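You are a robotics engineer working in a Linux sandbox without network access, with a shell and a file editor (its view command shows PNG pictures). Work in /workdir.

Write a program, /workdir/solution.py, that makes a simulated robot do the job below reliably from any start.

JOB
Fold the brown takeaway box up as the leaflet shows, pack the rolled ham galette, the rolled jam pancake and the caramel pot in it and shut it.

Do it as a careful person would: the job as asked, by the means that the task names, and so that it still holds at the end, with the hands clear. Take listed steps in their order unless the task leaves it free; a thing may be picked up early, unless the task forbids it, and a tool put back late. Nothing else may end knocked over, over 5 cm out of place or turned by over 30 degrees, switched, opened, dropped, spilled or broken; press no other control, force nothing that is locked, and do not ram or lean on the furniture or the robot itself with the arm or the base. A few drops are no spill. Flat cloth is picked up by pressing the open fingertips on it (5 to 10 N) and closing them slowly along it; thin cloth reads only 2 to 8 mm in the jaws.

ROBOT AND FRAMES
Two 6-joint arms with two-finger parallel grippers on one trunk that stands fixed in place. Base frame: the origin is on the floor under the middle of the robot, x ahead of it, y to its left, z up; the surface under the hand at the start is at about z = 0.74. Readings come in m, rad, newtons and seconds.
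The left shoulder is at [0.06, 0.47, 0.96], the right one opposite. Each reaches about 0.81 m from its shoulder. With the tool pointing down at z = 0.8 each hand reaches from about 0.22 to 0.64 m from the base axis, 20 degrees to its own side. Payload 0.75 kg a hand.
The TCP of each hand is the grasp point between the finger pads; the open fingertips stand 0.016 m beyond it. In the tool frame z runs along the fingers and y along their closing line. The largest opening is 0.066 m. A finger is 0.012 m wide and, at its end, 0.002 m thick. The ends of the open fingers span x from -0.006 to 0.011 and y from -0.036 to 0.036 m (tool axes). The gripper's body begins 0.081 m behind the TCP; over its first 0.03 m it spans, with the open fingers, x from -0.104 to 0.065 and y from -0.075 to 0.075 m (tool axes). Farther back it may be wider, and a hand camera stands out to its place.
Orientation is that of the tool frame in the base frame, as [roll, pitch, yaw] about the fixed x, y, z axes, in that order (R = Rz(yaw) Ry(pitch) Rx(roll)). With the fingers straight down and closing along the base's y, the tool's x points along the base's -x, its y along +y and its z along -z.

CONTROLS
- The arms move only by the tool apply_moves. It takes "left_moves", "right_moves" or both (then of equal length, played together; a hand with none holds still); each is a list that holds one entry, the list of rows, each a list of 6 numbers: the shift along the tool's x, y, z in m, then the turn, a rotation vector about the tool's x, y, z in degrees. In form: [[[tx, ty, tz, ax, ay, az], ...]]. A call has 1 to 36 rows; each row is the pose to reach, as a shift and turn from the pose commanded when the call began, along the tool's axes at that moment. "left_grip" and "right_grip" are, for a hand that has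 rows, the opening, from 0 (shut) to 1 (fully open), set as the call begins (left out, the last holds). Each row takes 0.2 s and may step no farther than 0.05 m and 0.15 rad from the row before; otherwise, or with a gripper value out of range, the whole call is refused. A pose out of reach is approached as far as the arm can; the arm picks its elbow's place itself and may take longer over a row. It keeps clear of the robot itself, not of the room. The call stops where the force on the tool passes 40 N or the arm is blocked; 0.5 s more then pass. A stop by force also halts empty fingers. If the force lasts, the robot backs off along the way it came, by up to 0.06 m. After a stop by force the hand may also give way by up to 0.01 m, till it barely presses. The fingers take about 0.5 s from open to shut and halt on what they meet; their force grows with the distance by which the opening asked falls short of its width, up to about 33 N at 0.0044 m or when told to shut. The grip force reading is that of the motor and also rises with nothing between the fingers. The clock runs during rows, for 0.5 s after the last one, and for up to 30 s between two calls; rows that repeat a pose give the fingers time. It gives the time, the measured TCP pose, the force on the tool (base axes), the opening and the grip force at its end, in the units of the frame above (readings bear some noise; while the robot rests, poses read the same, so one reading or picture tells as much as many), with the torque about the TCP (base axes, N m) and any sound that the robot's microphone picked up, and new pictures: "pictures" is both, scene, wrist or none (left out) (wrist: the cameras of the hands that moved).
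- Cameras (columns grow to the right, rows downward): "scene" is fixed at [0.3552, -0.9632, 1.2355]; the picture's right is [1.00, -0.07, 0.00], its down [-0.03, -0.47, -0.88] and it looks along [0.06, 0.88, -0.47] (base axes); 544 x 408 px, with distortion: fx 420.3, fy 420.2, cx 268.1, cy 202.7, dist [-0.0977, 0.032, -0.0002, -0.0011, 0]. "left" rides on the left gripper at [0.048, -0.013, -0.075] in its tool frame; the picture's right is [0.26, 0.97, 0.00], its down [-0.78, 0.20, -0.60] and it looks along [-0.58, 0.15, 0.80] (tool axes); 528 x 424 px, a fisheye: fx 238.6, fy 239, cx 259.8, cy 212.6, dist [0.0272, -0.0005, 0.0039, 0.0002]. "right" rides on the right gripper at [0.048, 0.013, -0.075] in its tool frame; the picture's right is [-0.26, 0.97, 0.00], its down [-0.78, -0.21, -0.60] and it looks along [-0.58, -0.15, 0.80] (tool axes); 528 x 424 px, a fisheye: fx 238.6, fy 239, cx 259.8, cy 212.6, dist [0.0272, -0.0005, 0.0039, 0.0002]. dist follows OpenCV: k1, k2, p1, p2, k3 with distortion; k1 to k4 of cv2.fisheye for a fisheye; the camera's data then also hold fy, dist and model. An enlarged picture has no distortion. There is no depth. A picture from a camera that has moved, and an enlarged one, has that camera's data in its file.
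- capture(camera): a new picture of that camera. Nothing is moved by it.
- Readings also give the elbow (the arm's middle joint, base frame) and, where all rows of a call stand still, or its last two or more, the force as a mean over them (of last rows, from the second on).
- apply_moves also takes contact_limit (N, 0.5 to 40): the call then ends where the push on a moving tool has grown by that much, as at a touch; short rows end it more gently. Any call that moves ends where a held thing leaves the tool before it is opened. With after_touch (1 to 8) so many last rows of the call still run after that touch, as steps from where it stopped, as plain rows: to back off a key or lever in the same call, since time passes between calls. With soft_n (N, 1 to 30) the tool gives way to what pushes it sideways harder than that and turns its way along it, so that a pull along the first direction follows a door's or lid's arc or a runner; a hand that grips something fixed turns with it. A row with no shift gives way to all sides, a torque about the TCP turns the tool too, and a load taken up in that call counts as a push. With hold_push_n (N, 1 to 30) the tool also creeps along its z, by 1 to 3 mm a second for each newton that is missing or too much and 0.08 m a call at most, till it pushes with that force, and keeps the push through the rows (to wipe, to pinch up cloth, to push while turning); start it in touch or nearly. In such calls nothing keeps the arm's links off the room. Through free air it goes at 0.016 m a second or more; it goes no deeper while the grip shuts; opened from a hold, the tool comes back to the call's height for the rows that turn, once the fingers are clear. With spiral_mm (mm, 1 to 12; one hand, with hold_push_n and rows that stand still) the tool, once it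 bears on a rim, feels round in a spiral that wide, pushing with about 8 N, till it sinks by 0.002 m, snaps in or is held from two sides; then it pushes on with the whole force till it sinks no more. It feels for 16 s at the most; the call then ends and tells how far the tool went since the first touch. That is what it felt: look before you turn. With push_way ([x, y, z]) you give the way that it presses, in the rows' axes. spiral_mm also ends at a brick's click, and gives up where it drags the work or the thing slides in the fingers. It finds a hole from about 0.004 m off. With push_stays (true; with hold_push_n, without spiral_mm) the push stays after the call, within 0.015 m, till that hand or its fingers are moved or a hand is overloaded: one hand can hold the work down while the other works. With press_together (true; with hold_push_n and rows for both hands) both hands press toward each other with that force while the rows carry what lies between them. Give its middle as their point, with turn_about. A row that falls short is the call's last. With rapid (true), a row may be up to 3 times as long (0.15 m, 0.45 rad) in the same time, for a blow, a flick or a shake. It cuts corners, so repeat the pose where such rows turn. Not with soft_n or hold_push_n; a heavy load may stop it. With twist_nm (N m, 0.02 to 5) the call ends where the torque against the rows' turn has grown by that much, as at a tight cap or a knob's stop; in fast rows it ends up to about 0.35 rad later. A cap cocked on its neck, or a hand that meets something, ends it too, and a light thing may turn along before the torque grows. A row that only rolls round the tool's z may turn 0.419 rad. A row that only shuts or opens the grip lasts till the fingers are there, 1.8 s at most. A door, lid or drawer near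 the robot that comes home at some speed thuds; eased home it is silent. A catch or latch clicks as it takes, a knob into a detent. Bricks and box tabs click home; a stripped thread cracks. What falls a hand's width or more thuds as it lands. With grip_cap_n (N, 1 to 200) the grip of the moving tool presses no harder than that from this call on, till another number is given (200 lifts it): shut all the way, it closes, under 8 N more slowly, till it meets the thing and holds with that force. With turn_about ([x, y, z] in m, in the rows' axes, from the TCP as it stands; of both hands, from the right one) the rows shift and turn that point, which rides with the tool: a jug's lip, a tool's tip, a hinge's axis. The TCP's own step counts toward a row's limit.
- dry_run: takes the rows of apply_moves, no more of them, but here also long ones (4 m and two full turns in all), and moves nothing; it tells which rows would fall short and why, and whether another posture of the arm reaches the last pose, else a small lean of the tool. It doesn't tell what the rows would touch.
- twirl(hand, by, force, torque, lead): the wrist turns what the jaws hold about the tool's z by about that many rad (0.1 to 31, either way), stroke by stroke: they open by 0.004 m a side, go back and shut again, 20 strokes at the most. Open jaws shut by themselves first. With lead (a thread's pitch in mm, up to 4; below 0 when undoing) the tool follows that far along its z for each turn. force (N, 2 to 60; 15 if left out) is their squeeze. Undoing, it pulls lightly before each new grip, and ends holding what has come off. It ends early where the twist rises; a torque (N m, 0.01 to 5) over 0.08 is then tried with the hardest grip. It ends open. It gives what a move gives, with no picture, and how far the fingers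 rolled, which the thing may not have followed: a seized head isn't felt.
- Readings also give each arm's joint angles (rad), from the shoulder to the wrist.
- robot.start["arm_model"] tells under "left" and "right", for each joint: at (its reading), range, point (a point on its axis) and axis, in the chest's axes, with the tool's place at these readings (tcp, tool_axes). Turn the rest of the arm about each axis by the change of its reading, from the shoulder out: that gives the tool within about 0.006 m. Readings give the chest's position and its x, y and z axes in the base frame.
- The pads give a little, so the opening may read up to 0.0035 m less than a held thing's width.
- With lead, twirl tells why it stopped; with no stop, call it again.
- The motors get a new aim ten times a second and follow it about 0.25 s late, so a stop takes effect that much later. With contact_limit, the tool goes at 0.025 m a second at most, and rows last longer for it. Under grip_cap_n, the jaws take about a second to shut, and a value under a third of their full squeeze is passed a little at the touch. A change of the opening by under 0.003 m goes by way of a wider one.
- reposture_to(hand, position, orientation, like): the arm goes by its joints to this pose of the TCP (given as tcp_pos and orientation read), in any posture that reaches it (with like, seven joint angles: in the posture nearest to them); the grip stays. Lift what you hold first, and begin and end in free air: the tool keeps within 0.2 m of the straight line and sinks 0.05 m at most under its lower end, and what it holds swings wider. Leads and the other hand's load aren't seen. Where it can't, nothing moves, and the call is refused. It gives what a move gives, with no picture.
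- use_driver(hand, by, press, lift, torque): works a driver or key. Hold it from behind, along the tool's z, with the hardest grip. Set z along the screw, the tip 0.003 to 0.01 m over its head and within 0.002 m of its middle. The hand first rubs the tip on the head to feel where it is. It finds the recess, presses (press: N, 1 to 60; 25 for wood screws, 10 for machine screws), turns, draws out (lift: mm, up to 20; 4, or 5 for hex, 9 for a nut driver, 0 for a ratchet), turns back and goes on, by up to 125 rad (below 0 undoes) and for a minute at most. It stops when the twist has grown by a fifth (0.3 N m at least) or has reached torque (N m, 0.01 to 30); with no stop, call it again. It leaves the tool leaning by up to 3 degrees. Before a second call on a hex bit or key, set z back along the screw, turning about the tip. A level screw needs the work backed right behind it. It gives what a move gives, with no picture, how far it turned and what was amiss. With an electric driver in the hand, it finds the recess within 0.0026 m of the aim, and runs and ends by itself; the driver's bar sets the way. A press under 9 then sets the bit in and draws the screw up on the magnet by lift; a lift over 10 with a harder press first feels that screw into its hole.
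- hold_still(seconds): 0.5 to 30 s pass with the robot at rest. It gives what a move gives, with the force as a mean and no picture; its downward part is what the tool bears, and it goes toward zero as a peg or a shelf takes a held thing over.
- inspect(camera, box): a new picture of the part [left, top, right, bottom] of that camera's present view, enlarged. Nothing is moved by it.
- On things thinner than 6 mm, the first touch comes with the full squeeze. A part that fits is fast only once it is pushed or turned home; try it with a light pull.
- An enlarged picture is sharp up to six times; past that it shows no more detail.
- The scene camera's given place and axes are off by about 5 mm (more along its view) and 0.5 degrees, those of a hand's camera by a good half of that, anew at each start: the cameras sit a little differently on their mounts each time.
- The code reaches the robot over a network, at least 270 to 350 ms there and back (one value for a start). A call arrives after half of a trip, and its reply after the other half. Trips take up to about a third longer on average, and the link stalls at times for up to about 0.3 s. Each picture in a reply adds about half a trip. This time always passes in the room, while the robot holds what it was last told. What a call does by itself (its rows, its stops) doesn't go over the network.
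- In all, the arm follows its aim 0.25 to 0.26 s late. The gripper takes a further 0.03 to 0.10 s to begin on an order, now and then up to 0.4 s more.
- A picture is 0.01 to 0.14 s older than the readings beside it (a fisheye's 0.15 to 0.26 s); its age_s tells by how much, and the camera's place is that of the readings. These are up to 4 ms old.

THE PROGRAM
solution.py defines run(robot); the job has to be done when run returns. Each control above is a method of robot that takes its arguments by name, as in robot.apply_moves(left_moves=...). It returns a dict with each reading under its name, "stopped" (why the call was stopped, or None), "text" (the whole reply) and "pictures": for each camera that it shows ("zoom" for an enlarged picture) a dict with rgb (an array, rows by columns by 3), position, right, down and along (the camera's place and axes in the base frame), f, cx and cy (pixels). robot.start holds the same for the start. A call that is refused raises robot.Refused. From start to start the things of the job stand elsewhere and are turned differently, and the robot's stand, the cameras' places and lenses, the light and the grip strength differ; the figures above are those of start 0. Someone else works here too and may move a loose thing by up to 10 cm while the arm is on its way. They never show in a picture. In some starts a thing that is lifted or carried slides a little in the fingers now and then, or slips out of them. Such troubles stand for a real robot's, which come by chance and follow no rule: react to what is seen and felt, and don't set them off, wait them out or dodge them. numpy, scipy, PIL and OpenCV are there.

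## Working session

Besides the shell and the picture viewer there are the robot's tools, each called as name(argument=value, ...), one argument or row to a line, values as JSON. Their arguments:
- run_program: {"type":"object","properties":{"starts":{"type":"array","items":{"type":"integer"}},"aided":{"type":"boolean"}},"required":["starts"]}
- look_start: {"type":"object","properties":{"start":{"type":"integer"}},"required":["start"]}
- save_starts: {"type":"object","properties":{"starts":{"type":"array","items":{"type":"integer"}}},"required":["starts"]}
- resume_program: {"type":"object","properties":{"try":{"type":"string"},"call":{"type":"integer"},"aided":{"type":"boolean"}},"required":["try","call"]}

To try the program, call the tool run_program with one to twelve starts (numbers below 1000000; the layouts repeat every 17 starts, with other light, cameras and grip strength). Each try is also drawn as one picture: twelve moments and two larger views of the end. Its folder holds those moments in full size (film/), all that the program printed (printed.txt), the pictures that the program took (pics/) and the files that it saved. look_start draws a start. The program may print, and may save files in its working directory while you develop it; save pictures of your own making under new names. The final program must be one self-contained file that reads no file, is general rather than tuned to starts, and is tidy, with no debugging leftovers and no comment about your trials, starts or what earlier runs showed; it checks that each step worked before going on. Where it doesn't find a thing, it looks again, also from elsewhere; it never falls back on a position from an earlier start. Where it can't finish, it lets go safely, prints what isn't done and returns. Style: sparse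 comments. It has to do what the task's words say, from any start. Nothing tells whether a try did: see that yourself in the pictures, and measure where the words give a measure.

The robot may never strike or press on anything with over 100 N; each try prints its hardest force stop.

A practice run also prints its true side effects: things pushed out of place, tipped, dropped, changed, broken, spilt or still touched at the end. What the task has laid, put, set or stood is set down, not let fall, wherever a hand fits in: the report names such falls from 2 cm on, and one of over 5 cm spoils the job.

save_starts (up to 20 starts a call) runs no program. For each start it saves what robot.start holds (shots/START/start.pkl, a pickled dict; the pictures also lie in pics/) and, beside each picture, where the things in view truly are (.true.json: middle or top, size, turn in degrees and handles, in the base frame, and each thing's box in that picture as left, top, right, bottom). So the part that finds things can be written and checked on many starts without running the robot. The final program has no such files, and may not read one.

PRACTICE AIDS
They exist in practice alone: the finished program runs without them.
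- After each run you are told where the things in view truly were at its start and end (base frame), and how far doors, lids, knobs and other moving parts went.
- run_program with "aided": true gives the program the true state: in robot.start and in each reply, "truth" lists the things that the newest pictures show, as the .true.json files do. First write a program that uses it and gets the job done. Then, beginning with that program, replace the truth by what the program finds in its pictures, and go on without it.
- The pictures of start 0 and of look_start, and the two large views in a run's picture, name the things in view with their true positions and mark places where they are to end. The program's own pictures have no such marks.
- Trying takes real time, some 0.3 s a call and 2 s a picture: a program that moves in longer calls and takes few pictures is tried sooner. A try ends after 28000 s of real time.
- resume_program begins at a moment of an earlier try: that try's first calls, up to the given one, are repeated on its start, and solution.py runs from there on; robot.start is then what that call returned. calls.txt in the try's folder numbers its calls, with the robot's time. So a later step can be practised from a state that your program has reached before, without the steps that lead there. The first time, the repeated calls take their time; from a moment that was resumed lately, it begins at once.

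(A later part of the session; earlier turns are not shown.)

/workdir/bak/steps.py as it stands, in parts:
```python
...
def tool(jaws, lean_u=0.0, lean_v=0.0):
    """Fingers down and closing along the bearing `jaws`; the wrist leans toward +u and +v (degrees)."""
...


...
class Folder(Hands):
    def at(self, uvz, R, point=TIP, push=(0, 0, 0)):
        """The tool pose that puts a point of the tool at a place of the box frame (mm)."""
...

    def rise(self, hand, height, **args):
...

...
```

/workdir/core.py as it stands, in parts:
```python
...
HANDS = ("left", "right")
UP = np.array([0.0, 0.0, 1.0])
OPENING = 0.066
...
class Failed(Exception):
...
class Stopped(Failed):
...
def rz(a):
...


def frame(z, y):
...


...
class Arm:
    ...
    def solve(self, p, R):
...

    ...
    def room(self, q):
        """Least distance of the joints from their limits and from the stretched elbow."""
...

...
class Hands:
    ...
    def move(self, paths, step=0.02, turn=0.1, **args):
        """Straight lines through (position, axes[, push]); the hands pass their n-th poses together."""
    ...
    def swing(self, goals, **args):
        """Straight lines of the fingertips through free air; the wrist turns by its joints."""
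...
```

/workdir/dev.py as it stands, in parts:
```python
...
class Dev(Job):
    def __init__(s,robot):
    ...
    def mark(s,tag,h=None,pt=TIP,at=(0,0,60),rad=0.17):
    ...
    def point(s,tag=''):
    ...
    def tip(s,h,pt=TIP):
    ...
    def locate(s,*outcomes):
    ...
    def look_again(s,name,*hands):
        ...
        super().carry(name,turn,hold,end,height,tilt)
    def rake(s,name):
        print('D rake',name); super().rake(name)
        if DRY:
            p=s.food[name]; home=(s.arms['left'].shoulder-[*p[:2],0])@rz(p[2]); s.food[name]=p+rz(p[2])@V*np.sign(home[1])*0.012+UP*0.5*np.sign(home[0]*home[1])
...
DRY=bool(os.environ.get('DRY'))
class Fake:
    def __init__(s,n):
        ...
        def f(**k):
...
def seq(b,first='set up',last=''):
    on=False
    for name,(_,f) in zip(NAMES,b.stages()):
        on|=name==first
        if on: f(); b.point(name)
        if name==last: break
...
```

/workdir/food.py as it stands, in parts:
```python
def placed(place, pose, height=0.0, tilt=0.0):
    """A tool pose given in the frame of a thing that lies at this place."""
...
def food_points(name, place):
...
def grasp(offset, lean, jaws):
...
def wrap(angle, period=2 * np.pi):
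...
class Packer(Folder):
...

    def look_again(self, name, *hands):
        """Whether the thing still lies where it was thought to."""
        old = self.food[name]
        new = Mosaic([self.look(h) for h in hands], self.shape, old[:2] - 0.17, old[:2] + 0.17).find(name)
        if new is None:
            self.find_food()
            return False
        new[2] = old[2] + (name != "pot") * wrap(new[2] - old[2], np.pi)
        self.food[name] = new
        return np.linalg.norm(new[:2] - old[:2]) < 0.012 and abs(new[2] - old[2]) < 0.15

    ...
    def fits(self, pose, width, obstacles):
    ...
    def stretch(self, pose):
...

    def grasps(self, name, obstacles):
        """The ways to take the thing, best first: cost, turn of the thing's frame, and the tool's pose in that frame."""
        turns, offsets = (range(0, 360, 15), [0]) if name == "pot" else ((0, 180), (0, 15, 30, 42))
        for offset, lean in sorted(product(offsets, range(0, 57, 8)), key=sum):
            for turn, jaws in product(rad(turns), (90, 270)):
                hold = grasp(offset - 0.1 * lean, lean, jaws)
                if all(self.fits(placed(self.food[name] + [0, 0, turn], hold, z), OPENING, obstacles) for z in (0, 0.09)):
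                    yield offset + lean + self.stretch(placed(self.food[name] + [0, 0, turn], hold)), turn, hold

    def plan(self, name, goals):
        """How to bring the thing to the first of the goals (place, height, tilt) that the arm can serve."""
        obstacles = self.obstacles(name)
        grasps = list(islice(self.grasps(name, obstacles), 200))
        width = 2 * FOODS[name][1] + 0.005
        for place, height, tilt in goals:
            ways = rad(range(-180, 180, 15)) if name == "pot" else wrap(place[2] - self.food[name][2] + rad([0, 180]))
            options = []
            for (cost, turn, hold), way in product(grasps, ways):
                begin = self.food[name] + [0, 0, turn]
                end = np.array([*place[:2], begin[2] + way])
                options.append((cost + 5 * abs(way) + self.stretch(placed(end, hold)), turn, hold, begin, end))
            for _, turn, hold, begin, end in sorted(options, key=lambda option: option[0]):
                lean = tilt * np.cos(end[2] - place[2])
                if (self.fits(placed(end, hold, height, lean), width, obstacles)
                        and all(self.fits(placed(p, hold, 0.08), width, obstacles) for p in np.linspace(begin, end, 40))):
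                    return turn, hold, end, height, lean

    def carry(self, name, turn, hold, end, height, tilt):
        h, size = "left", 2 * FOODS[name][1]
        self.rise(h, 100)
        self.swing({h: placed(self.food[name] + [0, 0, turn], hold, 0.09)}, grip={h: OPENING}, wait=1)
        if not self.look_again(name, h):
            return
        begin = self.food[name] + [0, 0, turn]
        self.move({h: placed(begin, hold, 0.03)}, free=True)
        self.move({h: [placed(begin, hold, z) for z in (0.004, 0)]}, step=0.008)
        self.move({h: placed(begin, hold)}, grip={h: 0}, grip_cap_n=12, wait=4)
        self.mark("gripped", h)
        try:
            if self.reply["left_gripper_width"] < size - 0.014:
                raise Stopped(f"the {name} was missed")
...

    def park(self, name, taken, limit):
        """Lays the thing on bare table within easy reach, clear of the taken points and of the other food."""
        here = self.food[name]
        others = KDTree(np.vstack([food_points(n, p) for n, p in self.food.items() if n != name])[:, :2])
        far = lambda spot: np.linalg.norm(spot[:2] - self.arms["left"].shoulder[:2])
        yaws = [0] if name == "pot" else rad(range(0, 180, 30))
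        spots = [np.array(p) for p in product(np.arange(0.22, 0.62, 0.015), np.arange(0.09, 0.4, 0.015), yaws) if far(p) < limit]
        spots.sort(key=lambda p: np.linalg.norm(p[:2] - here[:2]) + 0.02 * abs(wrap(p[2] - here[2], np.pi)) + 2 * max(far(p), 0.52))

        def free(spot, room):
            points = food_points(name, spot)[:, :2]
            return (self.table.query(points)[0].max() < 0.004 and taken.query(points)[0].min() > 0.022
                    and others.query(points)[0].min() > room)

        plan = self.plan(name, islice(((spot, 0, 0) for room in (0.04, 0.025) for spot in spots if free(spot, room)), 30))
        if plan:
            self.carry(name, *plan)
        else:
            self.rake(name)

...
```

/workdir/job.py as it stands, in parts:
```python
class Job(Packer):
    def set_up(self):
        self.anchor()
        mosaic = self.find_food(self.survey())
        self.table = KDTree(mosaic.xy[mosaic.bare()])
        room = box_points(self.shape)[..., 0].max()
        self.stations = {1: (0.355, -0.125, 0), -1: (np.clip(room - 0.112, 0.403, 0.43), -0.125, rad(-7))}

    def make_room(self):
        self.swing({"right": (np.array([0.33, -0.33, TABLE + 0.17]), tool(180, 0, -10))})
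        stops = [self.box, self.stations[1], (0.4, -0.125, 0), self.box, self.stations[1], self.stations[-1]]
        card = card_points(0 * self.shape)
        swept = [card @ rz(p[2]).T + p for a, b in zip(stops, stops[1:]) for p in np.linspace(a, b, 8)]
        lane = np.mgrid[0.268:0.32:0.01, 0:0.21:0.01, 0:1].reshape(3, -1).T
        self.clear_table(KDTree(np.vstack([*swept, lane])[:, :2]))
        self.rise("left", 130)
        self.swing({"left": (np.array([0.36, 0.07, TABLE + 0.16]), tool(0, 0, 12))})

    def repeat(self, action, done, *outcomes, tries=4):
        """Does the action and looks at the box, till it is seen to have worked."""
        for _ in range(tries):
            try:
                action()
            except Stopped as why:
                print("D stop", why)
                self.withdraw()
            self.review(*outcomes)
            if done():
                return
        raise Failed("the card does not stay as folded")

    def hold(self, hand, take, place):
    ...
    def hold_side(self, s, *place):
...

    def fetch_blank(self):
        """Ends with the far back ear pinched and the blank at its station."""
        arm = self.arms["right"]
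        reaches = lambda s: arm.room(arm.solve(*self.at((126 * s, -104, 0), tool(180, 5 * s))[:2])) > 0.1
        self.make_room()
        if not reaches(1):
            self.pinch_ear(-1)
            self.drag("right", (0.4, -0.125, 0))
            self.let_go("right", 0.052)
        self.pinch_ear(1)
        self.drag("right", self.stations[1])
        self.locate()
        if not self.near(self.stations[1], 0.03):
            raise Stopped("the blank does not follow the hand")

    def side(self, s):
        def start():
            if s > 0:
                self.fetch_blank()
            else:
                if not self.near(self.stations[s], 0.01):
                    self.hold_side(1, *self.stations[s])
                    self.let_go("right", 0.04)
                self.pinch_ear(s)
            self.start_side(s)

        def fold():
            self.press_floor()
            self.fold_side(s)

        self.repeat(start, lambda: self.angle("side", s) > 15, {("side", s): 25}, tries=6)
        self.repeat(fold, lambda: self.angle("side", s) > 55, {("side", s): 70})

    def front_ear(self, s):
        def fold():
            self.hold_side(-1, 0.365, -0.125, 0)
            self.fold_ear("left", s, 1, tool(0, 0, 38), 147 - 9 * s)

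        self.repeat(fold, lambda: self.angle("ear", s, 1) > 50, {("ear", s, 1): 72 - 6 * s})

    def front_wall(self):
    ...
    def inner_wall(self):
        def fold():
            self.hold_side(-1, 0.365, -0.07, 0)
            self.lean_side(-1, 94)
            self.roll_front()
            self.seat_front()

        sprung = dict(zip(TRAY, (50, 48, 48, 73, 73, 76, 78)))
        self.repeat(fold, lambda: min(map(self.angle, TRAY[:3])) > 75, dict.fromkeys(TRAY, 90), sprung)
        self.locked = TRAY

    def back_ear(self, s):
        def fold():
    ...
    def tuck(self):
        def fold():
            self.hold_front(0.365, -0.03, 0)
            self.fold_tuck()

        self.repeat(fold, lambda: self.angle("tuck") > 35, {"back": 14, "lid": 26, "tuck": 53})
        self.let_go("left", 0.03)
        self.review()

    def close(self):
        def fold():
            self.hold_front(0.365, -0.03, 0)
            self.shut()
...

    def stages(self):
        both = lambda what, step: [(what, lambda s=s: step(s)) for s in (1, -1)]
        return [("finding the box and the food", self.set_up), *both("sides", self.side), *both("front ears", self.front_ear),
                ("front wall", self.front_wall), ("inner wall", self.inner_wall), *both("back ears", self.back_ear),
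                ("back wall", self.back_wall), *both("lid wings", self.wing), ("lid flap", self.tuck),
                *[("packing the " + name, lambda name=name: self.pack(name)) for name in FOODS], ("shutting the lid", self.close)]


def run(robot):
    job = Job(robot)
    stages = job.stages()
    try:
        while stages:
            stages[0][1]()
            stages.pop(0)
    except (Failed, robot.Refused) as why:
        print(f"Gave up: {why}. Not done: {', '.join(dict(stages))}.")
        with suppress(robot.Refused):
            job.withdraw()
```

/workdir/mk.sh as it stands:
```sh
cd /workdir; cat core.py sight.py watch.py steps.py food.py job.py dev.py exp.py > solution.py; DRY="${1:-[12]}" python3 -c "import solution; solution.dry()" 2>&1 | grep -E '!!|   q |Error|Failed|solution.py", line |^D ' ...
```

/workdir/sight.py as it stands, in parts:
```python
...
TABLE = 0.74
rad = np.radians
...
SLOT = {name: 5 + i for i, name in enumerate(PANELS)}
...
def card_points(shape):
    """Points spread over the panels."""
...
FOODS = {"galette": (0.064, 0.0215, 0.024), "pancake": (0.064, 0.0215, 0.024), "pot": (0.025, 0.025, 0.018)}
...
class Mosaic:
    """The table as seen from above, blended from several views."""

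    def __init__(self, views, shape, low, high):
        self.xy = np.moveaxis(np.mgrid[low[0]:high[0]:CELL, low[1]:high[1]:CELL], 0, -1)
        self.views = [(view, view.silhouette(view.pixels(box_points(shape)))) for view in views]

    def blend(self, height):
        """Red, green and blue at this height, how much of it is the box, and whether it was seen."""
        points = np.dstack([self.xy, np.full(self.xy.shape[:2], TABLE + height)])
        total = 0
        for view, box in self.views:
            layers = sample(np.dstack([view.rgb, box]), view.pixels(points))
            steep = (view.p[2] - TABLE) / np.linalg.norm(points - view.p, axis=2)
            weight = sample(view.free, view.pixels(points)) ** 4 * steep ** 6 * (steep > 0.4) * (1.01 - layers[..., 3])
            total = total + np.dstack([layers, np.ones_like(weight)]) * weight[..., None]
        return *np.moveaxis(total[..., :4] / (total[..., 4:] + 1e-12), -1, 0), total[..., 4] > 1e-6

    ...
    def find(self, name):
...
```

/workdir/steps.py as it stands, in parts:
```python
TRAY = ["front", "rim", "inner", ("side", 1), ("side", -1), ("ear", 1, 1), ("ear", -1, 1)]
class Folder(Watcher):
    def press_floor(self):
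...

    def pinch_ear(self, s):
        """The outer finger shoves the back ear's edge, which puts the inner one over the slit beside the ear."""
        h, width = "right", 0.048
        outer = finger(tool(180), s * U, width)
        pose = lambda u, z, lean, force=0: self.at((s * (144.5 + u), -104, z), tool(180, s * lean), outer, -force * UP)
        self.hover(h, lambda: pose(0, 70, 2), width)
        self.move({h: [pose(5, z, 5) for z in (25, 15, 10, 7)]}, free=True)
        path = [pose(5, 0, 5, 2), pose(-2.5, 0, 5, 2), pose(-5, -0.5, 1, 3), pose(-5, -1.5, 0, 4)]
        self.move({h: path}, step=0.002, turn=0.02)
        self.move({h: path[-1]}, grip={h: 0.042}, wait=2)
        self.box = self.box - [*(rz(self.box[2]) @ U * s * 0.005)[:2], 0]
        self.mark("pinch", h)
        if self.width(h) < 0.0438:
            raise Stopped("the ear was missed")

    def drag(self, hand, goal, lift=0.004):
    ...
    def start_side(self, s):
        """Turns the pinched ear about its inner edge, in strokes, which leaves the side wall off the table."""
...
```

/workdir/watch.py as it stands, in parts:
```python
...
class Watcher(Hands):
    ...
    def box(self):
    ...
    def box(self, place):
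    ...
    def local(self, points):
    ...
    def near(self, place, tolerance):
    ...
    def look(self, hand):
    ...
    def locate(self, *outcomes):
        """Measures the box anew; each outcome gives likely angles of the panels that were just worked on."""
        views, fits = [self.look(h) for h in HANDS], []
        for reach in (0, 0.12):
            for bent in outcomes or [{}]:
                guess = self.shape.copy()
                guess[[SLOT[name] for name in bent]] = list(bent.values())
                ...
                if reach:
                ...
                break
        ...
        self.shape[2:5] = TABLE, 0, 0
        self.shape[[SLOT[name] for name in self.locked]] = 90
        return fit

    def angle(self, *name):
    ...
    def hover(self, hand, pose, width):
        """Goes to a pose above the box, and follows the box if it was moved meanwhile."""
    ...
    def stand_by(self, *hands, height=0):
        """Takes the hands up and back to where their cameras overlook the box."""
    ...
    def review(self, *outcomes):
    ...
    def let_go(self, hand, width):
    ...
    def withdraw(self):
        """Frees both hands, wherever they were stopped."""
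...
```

```bash
cd /workdir && mkdir -p bak/c6 && cp *.py bak/c6/ && python3 - <<'E'
import re
def sub(f,a,b):
    s=open(f).read(); assert s.count(a)==1,(f,a,s.count(a)); open(f,'w').write(s.replace(a,b))
sub('steps.py','''        path = [pose(5, 0, 5, 2), pose(-2.5, 0, 5, 2), pose(-5, -0.5, 1, 3), pose(-5, -1.5, 0, 4)]
''','''        path = [pose(5, 0.5, 5, 1), pose(-6, 0.5, 6.5, 1), pose(-7, -0.5, 1, 3), pose(-7, -1.5, 0, 4)]
''')
sub('steps.py','''        self.box = self.box - [*(rz(self.box[2]) @ U * s * 0.005)[:2], 0]
''','''        self.box += rz(self.box[2]) @ U * (self.local(self.arms[h].tip())[0] - s * 121.5) / 1000
''')
sub('steps.py','h, width = "right", 0.048\n','h, width = "right", 0.0482\n')
sub('sight.py','''    def __init__(self, views, shape, low, high):
''','''    def __init__(self, views, shape, low, high, lift=0.0):
        self.ground = TABLE + lift
''')
sub('sight.py','np.full(self.xy.shape[:2], TABLE + height)','np.full(self.xy.shape[:2], self.ground + height)')
sub('sight.py','steep = (view.p[2] - TABLE)','steep = (view.p[2] - self.ground)')
s=open('food.py').read()
a=s.index('    def grasps('); b=s.index('    def rake(')
s=s[:a]+'''    def grasps(self, name, obstacles):
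        """The ways to take the thing, best first: cost, turn of the thing's frame, and the tool's pose in that frame."""
        turns, offsets = (range(0, 360, 15), [0]) if name == "pot" else ((0, 180), (0, 15, 30, 42))
        stages = (0, OPENING), (0, 2 * FOODS[name][1]), (0.09, OPENING)
        for offset, lean in sorted(product(offsets, range(0, 57, 8)), key=sum):
            for turn, jaws in product(rad(turns), (90, 270)):
                place, hold = self.food[name] + [0, 0, turn], grasp(offset - 0.1 * lean, lean, jaws)
                if all(self.fits(placed(place, hold, z), width, obstacles) for z, width in stages):
                    yield offset + lean + self.stretch(placed(place, hold)), turn, hold

    def plan(self, name, goals):
        """How to bring the thing to the first of the goals (place, height, tilt) that the arm can serve."""
        obstacles = self.obstacles(name)
        grasps = list(islice(self.grasps(name, obstacles), 200))
        width = 2 * FOODS[name][1] + 0.005
        for place, height, tilt in goals:
            options = []
            for (cost, turn, hold), half in product(grasps, (0, np.pi)):
                begin = self.food[name] + [0, 0, turn]
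                way = wrap(place[2] + half - begin[2])
                end = np.array([*place[:2], begin[2] + way])
                options.append((cost + 5 * abs(way) + self.stretch(placed(end, hold)), turn, hold, begin, end))
            for _, turn, hold, begin, end in sorted(options, key=lambda option: option[0]):
                lean = tilt * np.cos(end[2] - place[2])
                if (self.fits(placed(end, hold, height, lean), width, obstacles)
                        and all(self.fits(placed(p, hold, 0.08), width, obstacles) for p in np.linspace(begin, end, 40))):
                    return turn, hold, end, height, lean

    def follow_box(self, *places):
        """Measures the box anew; its contents and the given places move along with it."""
        before, inside = self.box, list(filter(self.packed, FOODS))
        self.locate()
        moved = lambda place: rz(self.box[2] - before[2]) @ (place - before) + self.box
        self.food.update({name: moved(self.food[name]) for name in inside})
        return list(map(moved, places))

    def slide(self, name, place, lift):
        """How far the carried thing has slid along the pads."""
        seen = Mosaic([self.look("left")], self.shape, place[:2] - 0.11, place[:2] + 0.11, lift).find(name)
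        along = rz(place[2]) @ U
        distance = 0 if seen is None else (seen - place) @ along
        return along * distance * (abs(distance) > 0.006)

    def carry(self, name, turn, hold, end, height, tilt):
        h, size = "left", 2 * FOODS[name][1]
        holding = lambda: self.width(h) > size - 0.022
        self.rise(h, 100)
        self.swing({h: placed(self.food[name] + [0, 0, turn], hold, 0.09)}, grip={h: OPENING}, wait=1)
        if not self.look_again(name, h):
            return
        begin = self.food[name] + [0, 0, turn]
        way, things = np.linspace(begin, end, 10), self.obstacles(name).data
        passed = KDTree(np.vstack([food_points(name, p) for p in way])[:, :2]).query(things[:, :2])[0] < 0.02
        lift = things[passed, 2].max(initial=TABLE) - TABLE + 0.016
        self.move({h: placed(begin, hold, 0.03)}, free=True)
        self.move({h: [placed(begin, hold, z) for z in (0.004, 0)]}, step=0.008)
        self.move({h: placed(begin, hold)}, grip={h: 0}, grip_cap_n=12, wait=4)
        self.mark("gripped", h)
        try:
            if not holding():
                raise Stopped(f"the {name} was missed")
            self.move({h: [placed(p, hold, lift, t) for p, t in zip(way, np.linspace(0, tilt, 10))]}, carrying=True, free=True)
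            if height:
                end, = self.follow_box(end)
            grip = end - self.slide(name, way[-1], lift)
            self.mark("over", h)
            self.move({h: [placed(grip, hold, z, tilt) for z in (lift, height + 0.008, height + 0.002, height)]},
                      carrying=True, step=0.01)
        except Stopped:
            end = np.append(self.arms[h].tip()[:2], end[2])
            if holding():
                end = begin
                self.rise(h, 1000 * lift + 5)
                self.move({h: [placed(begin, hold, z) for z in (lift, 0.008, 0)]}, step=0.012)
        self.mark("down", h)
        self.food[name] = end
        p, R = self.arms[h].pose(self.arms[h].aim)
        self.move({h: (p, R)}, grip={h: size + 0.007}, grip_cap_n=200, wait=2)
        self.rise(h, 95)
        self.rise(h, 115, grip={h: OPENING}, wait=1)
        self.look_again(name, h)

'''+s[b:]
a=s.index('    def park(')
s=s[:a]+'''    def gap(self, name, spot):
        """Distance to the other food if the thing lay at this spot."""
        others = np.vstack([food_points(n, p) for n, p in self.food.items() if n != name])
        return KDTree(others[:, :2]).query(food_points(name, spot)[:, :2])[0].min()

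    def park(self, name, taken, limit):
        """Lays the thing on bare table within easy reach, clear of the taken points and of the other food."""
        here = self.food[name]
        far = lambda spot: np.linalg.norm(spot[:2] - self.arms["left"].shoulder[:2])
        grid = product(np.arange(0.22, 0.62, 0.015), np.arange(0.09, 0.4, 0.015), rad(range(0, 180, 30)))
        spots = [np.array(spot) for spot in grid if far(spot) < limit]
        spots.sort(key=lambda p: np.linalg.norm(p[:2] - here[:2]) + 0.02 * abs(wrap(p[2] - here[2], np.pi)) + 2 * max(far(p), 0.52))

        def free(spot, room):
            points = food_points(name, spot)[:, :2]
            return self.table.query(points)[0].max() < 0.004 and taken.query(points)[0].min() > 0.022 and self.gap(name, spot) > room

        plan = self.plan(name, islice(((spot, 0, 0) for room in (0.04, 0.025) for spot in spots if free(spot, room)), 30))
        if plan:
            self.carry(name, *plan)
        else:
            self.rake(name)

    def clear_table(self, taken):
        for _ in range(12):
            names = [name for name, place in self.food.items() if taken.query(food_points(name, place)[:, :2])[0].min() < 0.015]
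            if not names:
                return
            self.park(names[0], taken, 0.6)
        raise Failed("the food could not be moved out of the way")

    def packed(self, name):
        u, v, _ = self.local(food_points(name, self.food[name])).T
        return np.abs(u).max() < 98 and -90 < v.min() and v.max() < 83

    def pack(self, name):
        side = {"galette": 1, "pancake": -1, "pot": 0}[name]
        grid = sorted(product(range(-51, 52, 17), [-4] if side else range(-45, 46, 15)), key=lambda p: np.hypot(p[0] - 51 * side, p[1]))
        for _ in range(10):
            if self.packed(name):
                return
            goals = [(rz(self.box[2]) @ (u / 1000, v / 1000, np.pi / 2 * abs(side)) + self.box,
                      0.003 + abs(side * u) / 17000, -abs(side) * rad(u / 5)) for u, v in grid]
            plan = self.plan(name, [goal for goal in goals if self.gap(name, goal[0]) > 0.002] or goals)
            if plan:
                self.carry(name, *plan)
            else:
                self.park(name, KDTree(card_points(self.shape)[:, :2] + [0, 0.025]), 0.53)
        raise Failed(f"the {name} is not in the box")
'''
open('food.py','w').write(s)

sub('job.py','''        for _ in range(tries):
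            try:
                action()
            except Stopped as why:
                print("D stop", why)
                self.withdraw()
            self.review(*outcomes)
            if done():
                return
        raise Failed("the card does not stay as folded")
''','''        for attempt in count():
            if done():
                return
            if attempt == tries:
                raise Failed("the card does not stay as folded")
            try:
                action()
            except Stopped as why:
                print("D stop", why)
                self.withdraw()
            self.review(*outcomes)
''')
sub('job.py','''self.stations = {1: (0.355, -0.125, 0), -1: (np.clip(room - 0.112, 0.403, 0.43), -0.125, rad(-7))}''','''self.stations = {1: [0.355, -0.125, 0], -1: [np.clip(room - 0.112, 0.403, 0.425), -0.125, rad(-7)]}''')
s=open('job.py').read()
a=s.index('    def fetch_blank('); b=s.index('        def fold():\n            self.press_floor()')
s=s[:a]+'''    def fetch_blank(self):
        """Ends with the far back ear pinched and the blank at its station."""
        def reaches(s):
            arm, (p, R, _) = self.arms["right"], self.at((126 * s, -104, 0), tool(180, 5 * s))
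            return p[0] > 0.27 and arm.room(arm.solve(p, R)) > 0.1

        self.make_room()
        for _ in range(4):
            if reaches(1):
                break
            if reaches(-1):
                self.pinch_ear(-1)
                self.drag("right", (0.39, -0.14, 0))
                self.let_go("right", 0.052)
            else:
                self.sweep_blank(self.stations[1])
                self.review()
        self.pinch_ear(1)
        self.drag("right", self.stations[1])
        self.locate()
        if not self.near(self.stations[1], 0.03):
            raise Stopped("the blank does not follow the hand")

    def side(self, s):
        station = self.stations[s]

        def start():
            if s > 0:
                self.fetch_blank()
            else:
                if self.box[0] < station[0] - 0.004 or not self.near(station, 0.025):
                    self.hold_side(1, *station)
                    self.press_floor()
                    self.let_go("right", 0.04)
                    self.stand_by("left")
                # The hand works close to the robot's body here, so a further attempt is made farther out.
                station[0] += 0.005
                self.pinch_ear(s)
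            self.start_side(s)

'''+s[b:]
open('job.py','w').write(s)
sub('job.py','lambda: min(map(self.angle, TRAY[:3])) > 75','lambda: self.angle("front") > 78')
sub('job.py','''        self.locked = TRAY
''','''        self.locked = TRAY
        self.review(dict.fromkeys(TRAY, 90))
''')
sub('job.py','''        self.review()
        for name in FOODS:
            self.look_again(name, *HANDS)
            self.pack(name)
''','''        self.follow_box()
        for name in FOODS:
            self.look_again(name, "left")
        for name in FOODS:
            self.pack(name)
''')
sub('job.py','''        while stages:
            stages[0][1]()
            stages.pop(0)
''','''        while stages:
            job.attempt(stages[0][1])
            stages.pop(0)
''')
sub('job.py','''    def stages(self):''','''    def attempt(self, stage):
        for _ in range(3):
            try:
                return stage()
            except Stopped as why:
                print("D stage stop", why)
                self.withdraw()
        stage()

    def stages(self):''')
sub('steps.py','''    def pinch_ear(self, s):''','''    def sweep_blank(self, goal):
        """Wipes the blank toward a place with the fingertips."""
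        pose = lambda z, force=0: self.at((0, -110, z), tool(180), push=-force * UP)
        self.hover("right", lambda: pose(70), OPENING)
        p, R, push = pose(3, 8)
        way = np.append(goal[:2] - self.box[:2], 0)
        self.move({"right": [pose(20), pose(8), (p, R, push), (p + way, R, push)]}, step=0.008)

    def pinch_ear(self, s):''')
sub('dev.py','if on: f(); b.point(name)','if on: b.attempt(f); b.point(name)')
sub('dev.py','''    def rake(s,name):''','''    def slide(s,name,place,lift):
        if DRY: return 0
        v=s.look('left'); seen=Mosaic([v],s.shape,place[:2]-0.11,place[:2]+0.11,lift).find(name); t=s.tfood[name]; a=rz(place[2])@U
        s.look=lambda h:v
        try: r=super().slide(name,place,lift)
        finally: del s.look
        print('S%d'%s.n,'seen',None if seen is None else round((seen-place)@a*1e3),'true %.0f z %.0f tilt %d'%((t[:2]-place[:2])@a[:2]*1e3,(t[2]-TABLE-lift)*1e3,t[4])); return r
    def rake(s,name):''')
E
sed -i 's/(0.4, -0.125, 0), self.box/(0.39, -0.14, 0), self.box/' job.py; sed -i 's/self.look_again(name, h)/self.look_again(name)/; s/def look_again(self, name, \*hands)/def look_again(self, name)/; s/Mosaic(\[self.look(h) for h in hands\], self.shape, old/Mosaic([self.look("left")], self.shape, old/' food.py; sed -i 's/self.look_again(name, "left")/self.look_again(name)/' job.py; time sh mk.sh "[12,1,5]"
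```

```text
D start 12
D carry galette [539. 119.  26.] -> [520. 210. 270.] lean 7 off 0 cpu 1
D carry pot [336. 225. 149.] -> [340. 240. 300.] lean 0 off 0 cpu 1
  !! 116 fold/raise_front {'ltable': 11}
  !! 146 fold/seat_front {'arms': 11}
  !! 147 fold/seat_front {'arms': 10}
  !! 148 fold/seat_front {'arms': 10}
D carry galette [520. 210. 270.] -> [416. -34. 450.] lean 24 off -2 cpu 2
D carry pancake [425. 163. -98.] -> [314. -34.  90.] lean 7 off 0 cpu 2
D carry pot [340. 240. 300.] -> [365. -30. 540.] lean 15 off -1 cpu 3
D time 808
D start 1
D carry pot [ 342.  217. -123.] -> [ 370.  210. -120.] lean 0 off 0 cpu 4
  !! 113 fold/raise_front {'ltable': 11}
  !! 143 fold/seat_front {'arms': 11}
  !! 144 fold/seat_front {'arms': 10}
  !! 145 fold/seat_front {'arms': 10}
D carry galette [552. 289. 124.] -> [416. -34.  90.] lean 24 off -2 cpu 5
D carry pancake [321. 334. 142.] -> [314. -34.  90.] lean 7 off 0 cpu 5
D carry pot [ 370.  210. -120.] -> [365. -30. 180.] lean 15 off -1 cpu 5
D time 811
D start 5
  !! 103 fold/raise_front {'ltable': 11}
  !! 133 fold/seat_front {'arms': 11}
  !! 134 fold/seat_front {'arms': 10}
  !! 135 fold/seat_front {'arms': 10}
D carry galette [623. 238.  26.] -> [416. -34.  90.] lean 24 off -2 cpu 7
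D carry pancake [ 466.  300. -100.] -> [314. -34.  90.] lean 7 off 0 cpu 8
D carry pot [355. 241. -27.] -> [365. -30. 180.] lean 15 off -1 cpu 8
D time 792
real	0m8.633s
user	0m8.713s
sys	0m0.056s
```

```bash
cd /workdir && cat > sub.py <<'E'
def sub(f,a,b):
    s=open(f).read(); assert s.count(a)==1,(f,a,s.count(a)); open(f,'w').write(s.replace(a,b))
E
python3 - <<'E'
from sub import sub
sub('job.py','''        self.locked = TRAY
        self.review(dict.fromkeys(TRAY, 90))
''','''        self.lock(TRAY)
''')
sub('watch.py','''        self.shape[[SLOT[name] for name in self.locked]] = 90
        return fit
''','''        self.lock(self.locked)
        return fit

    def lock(self, names):
        self.locked = names
        self.shape[[SLOT[name] for name in names]] = 90
''')
E
cat > exp.py <<'E'
MARK=('shut',)
def go(b):
    seq(b)
E
sh mk.sh "[9]" | tail -1
```

```text
D time 811
```

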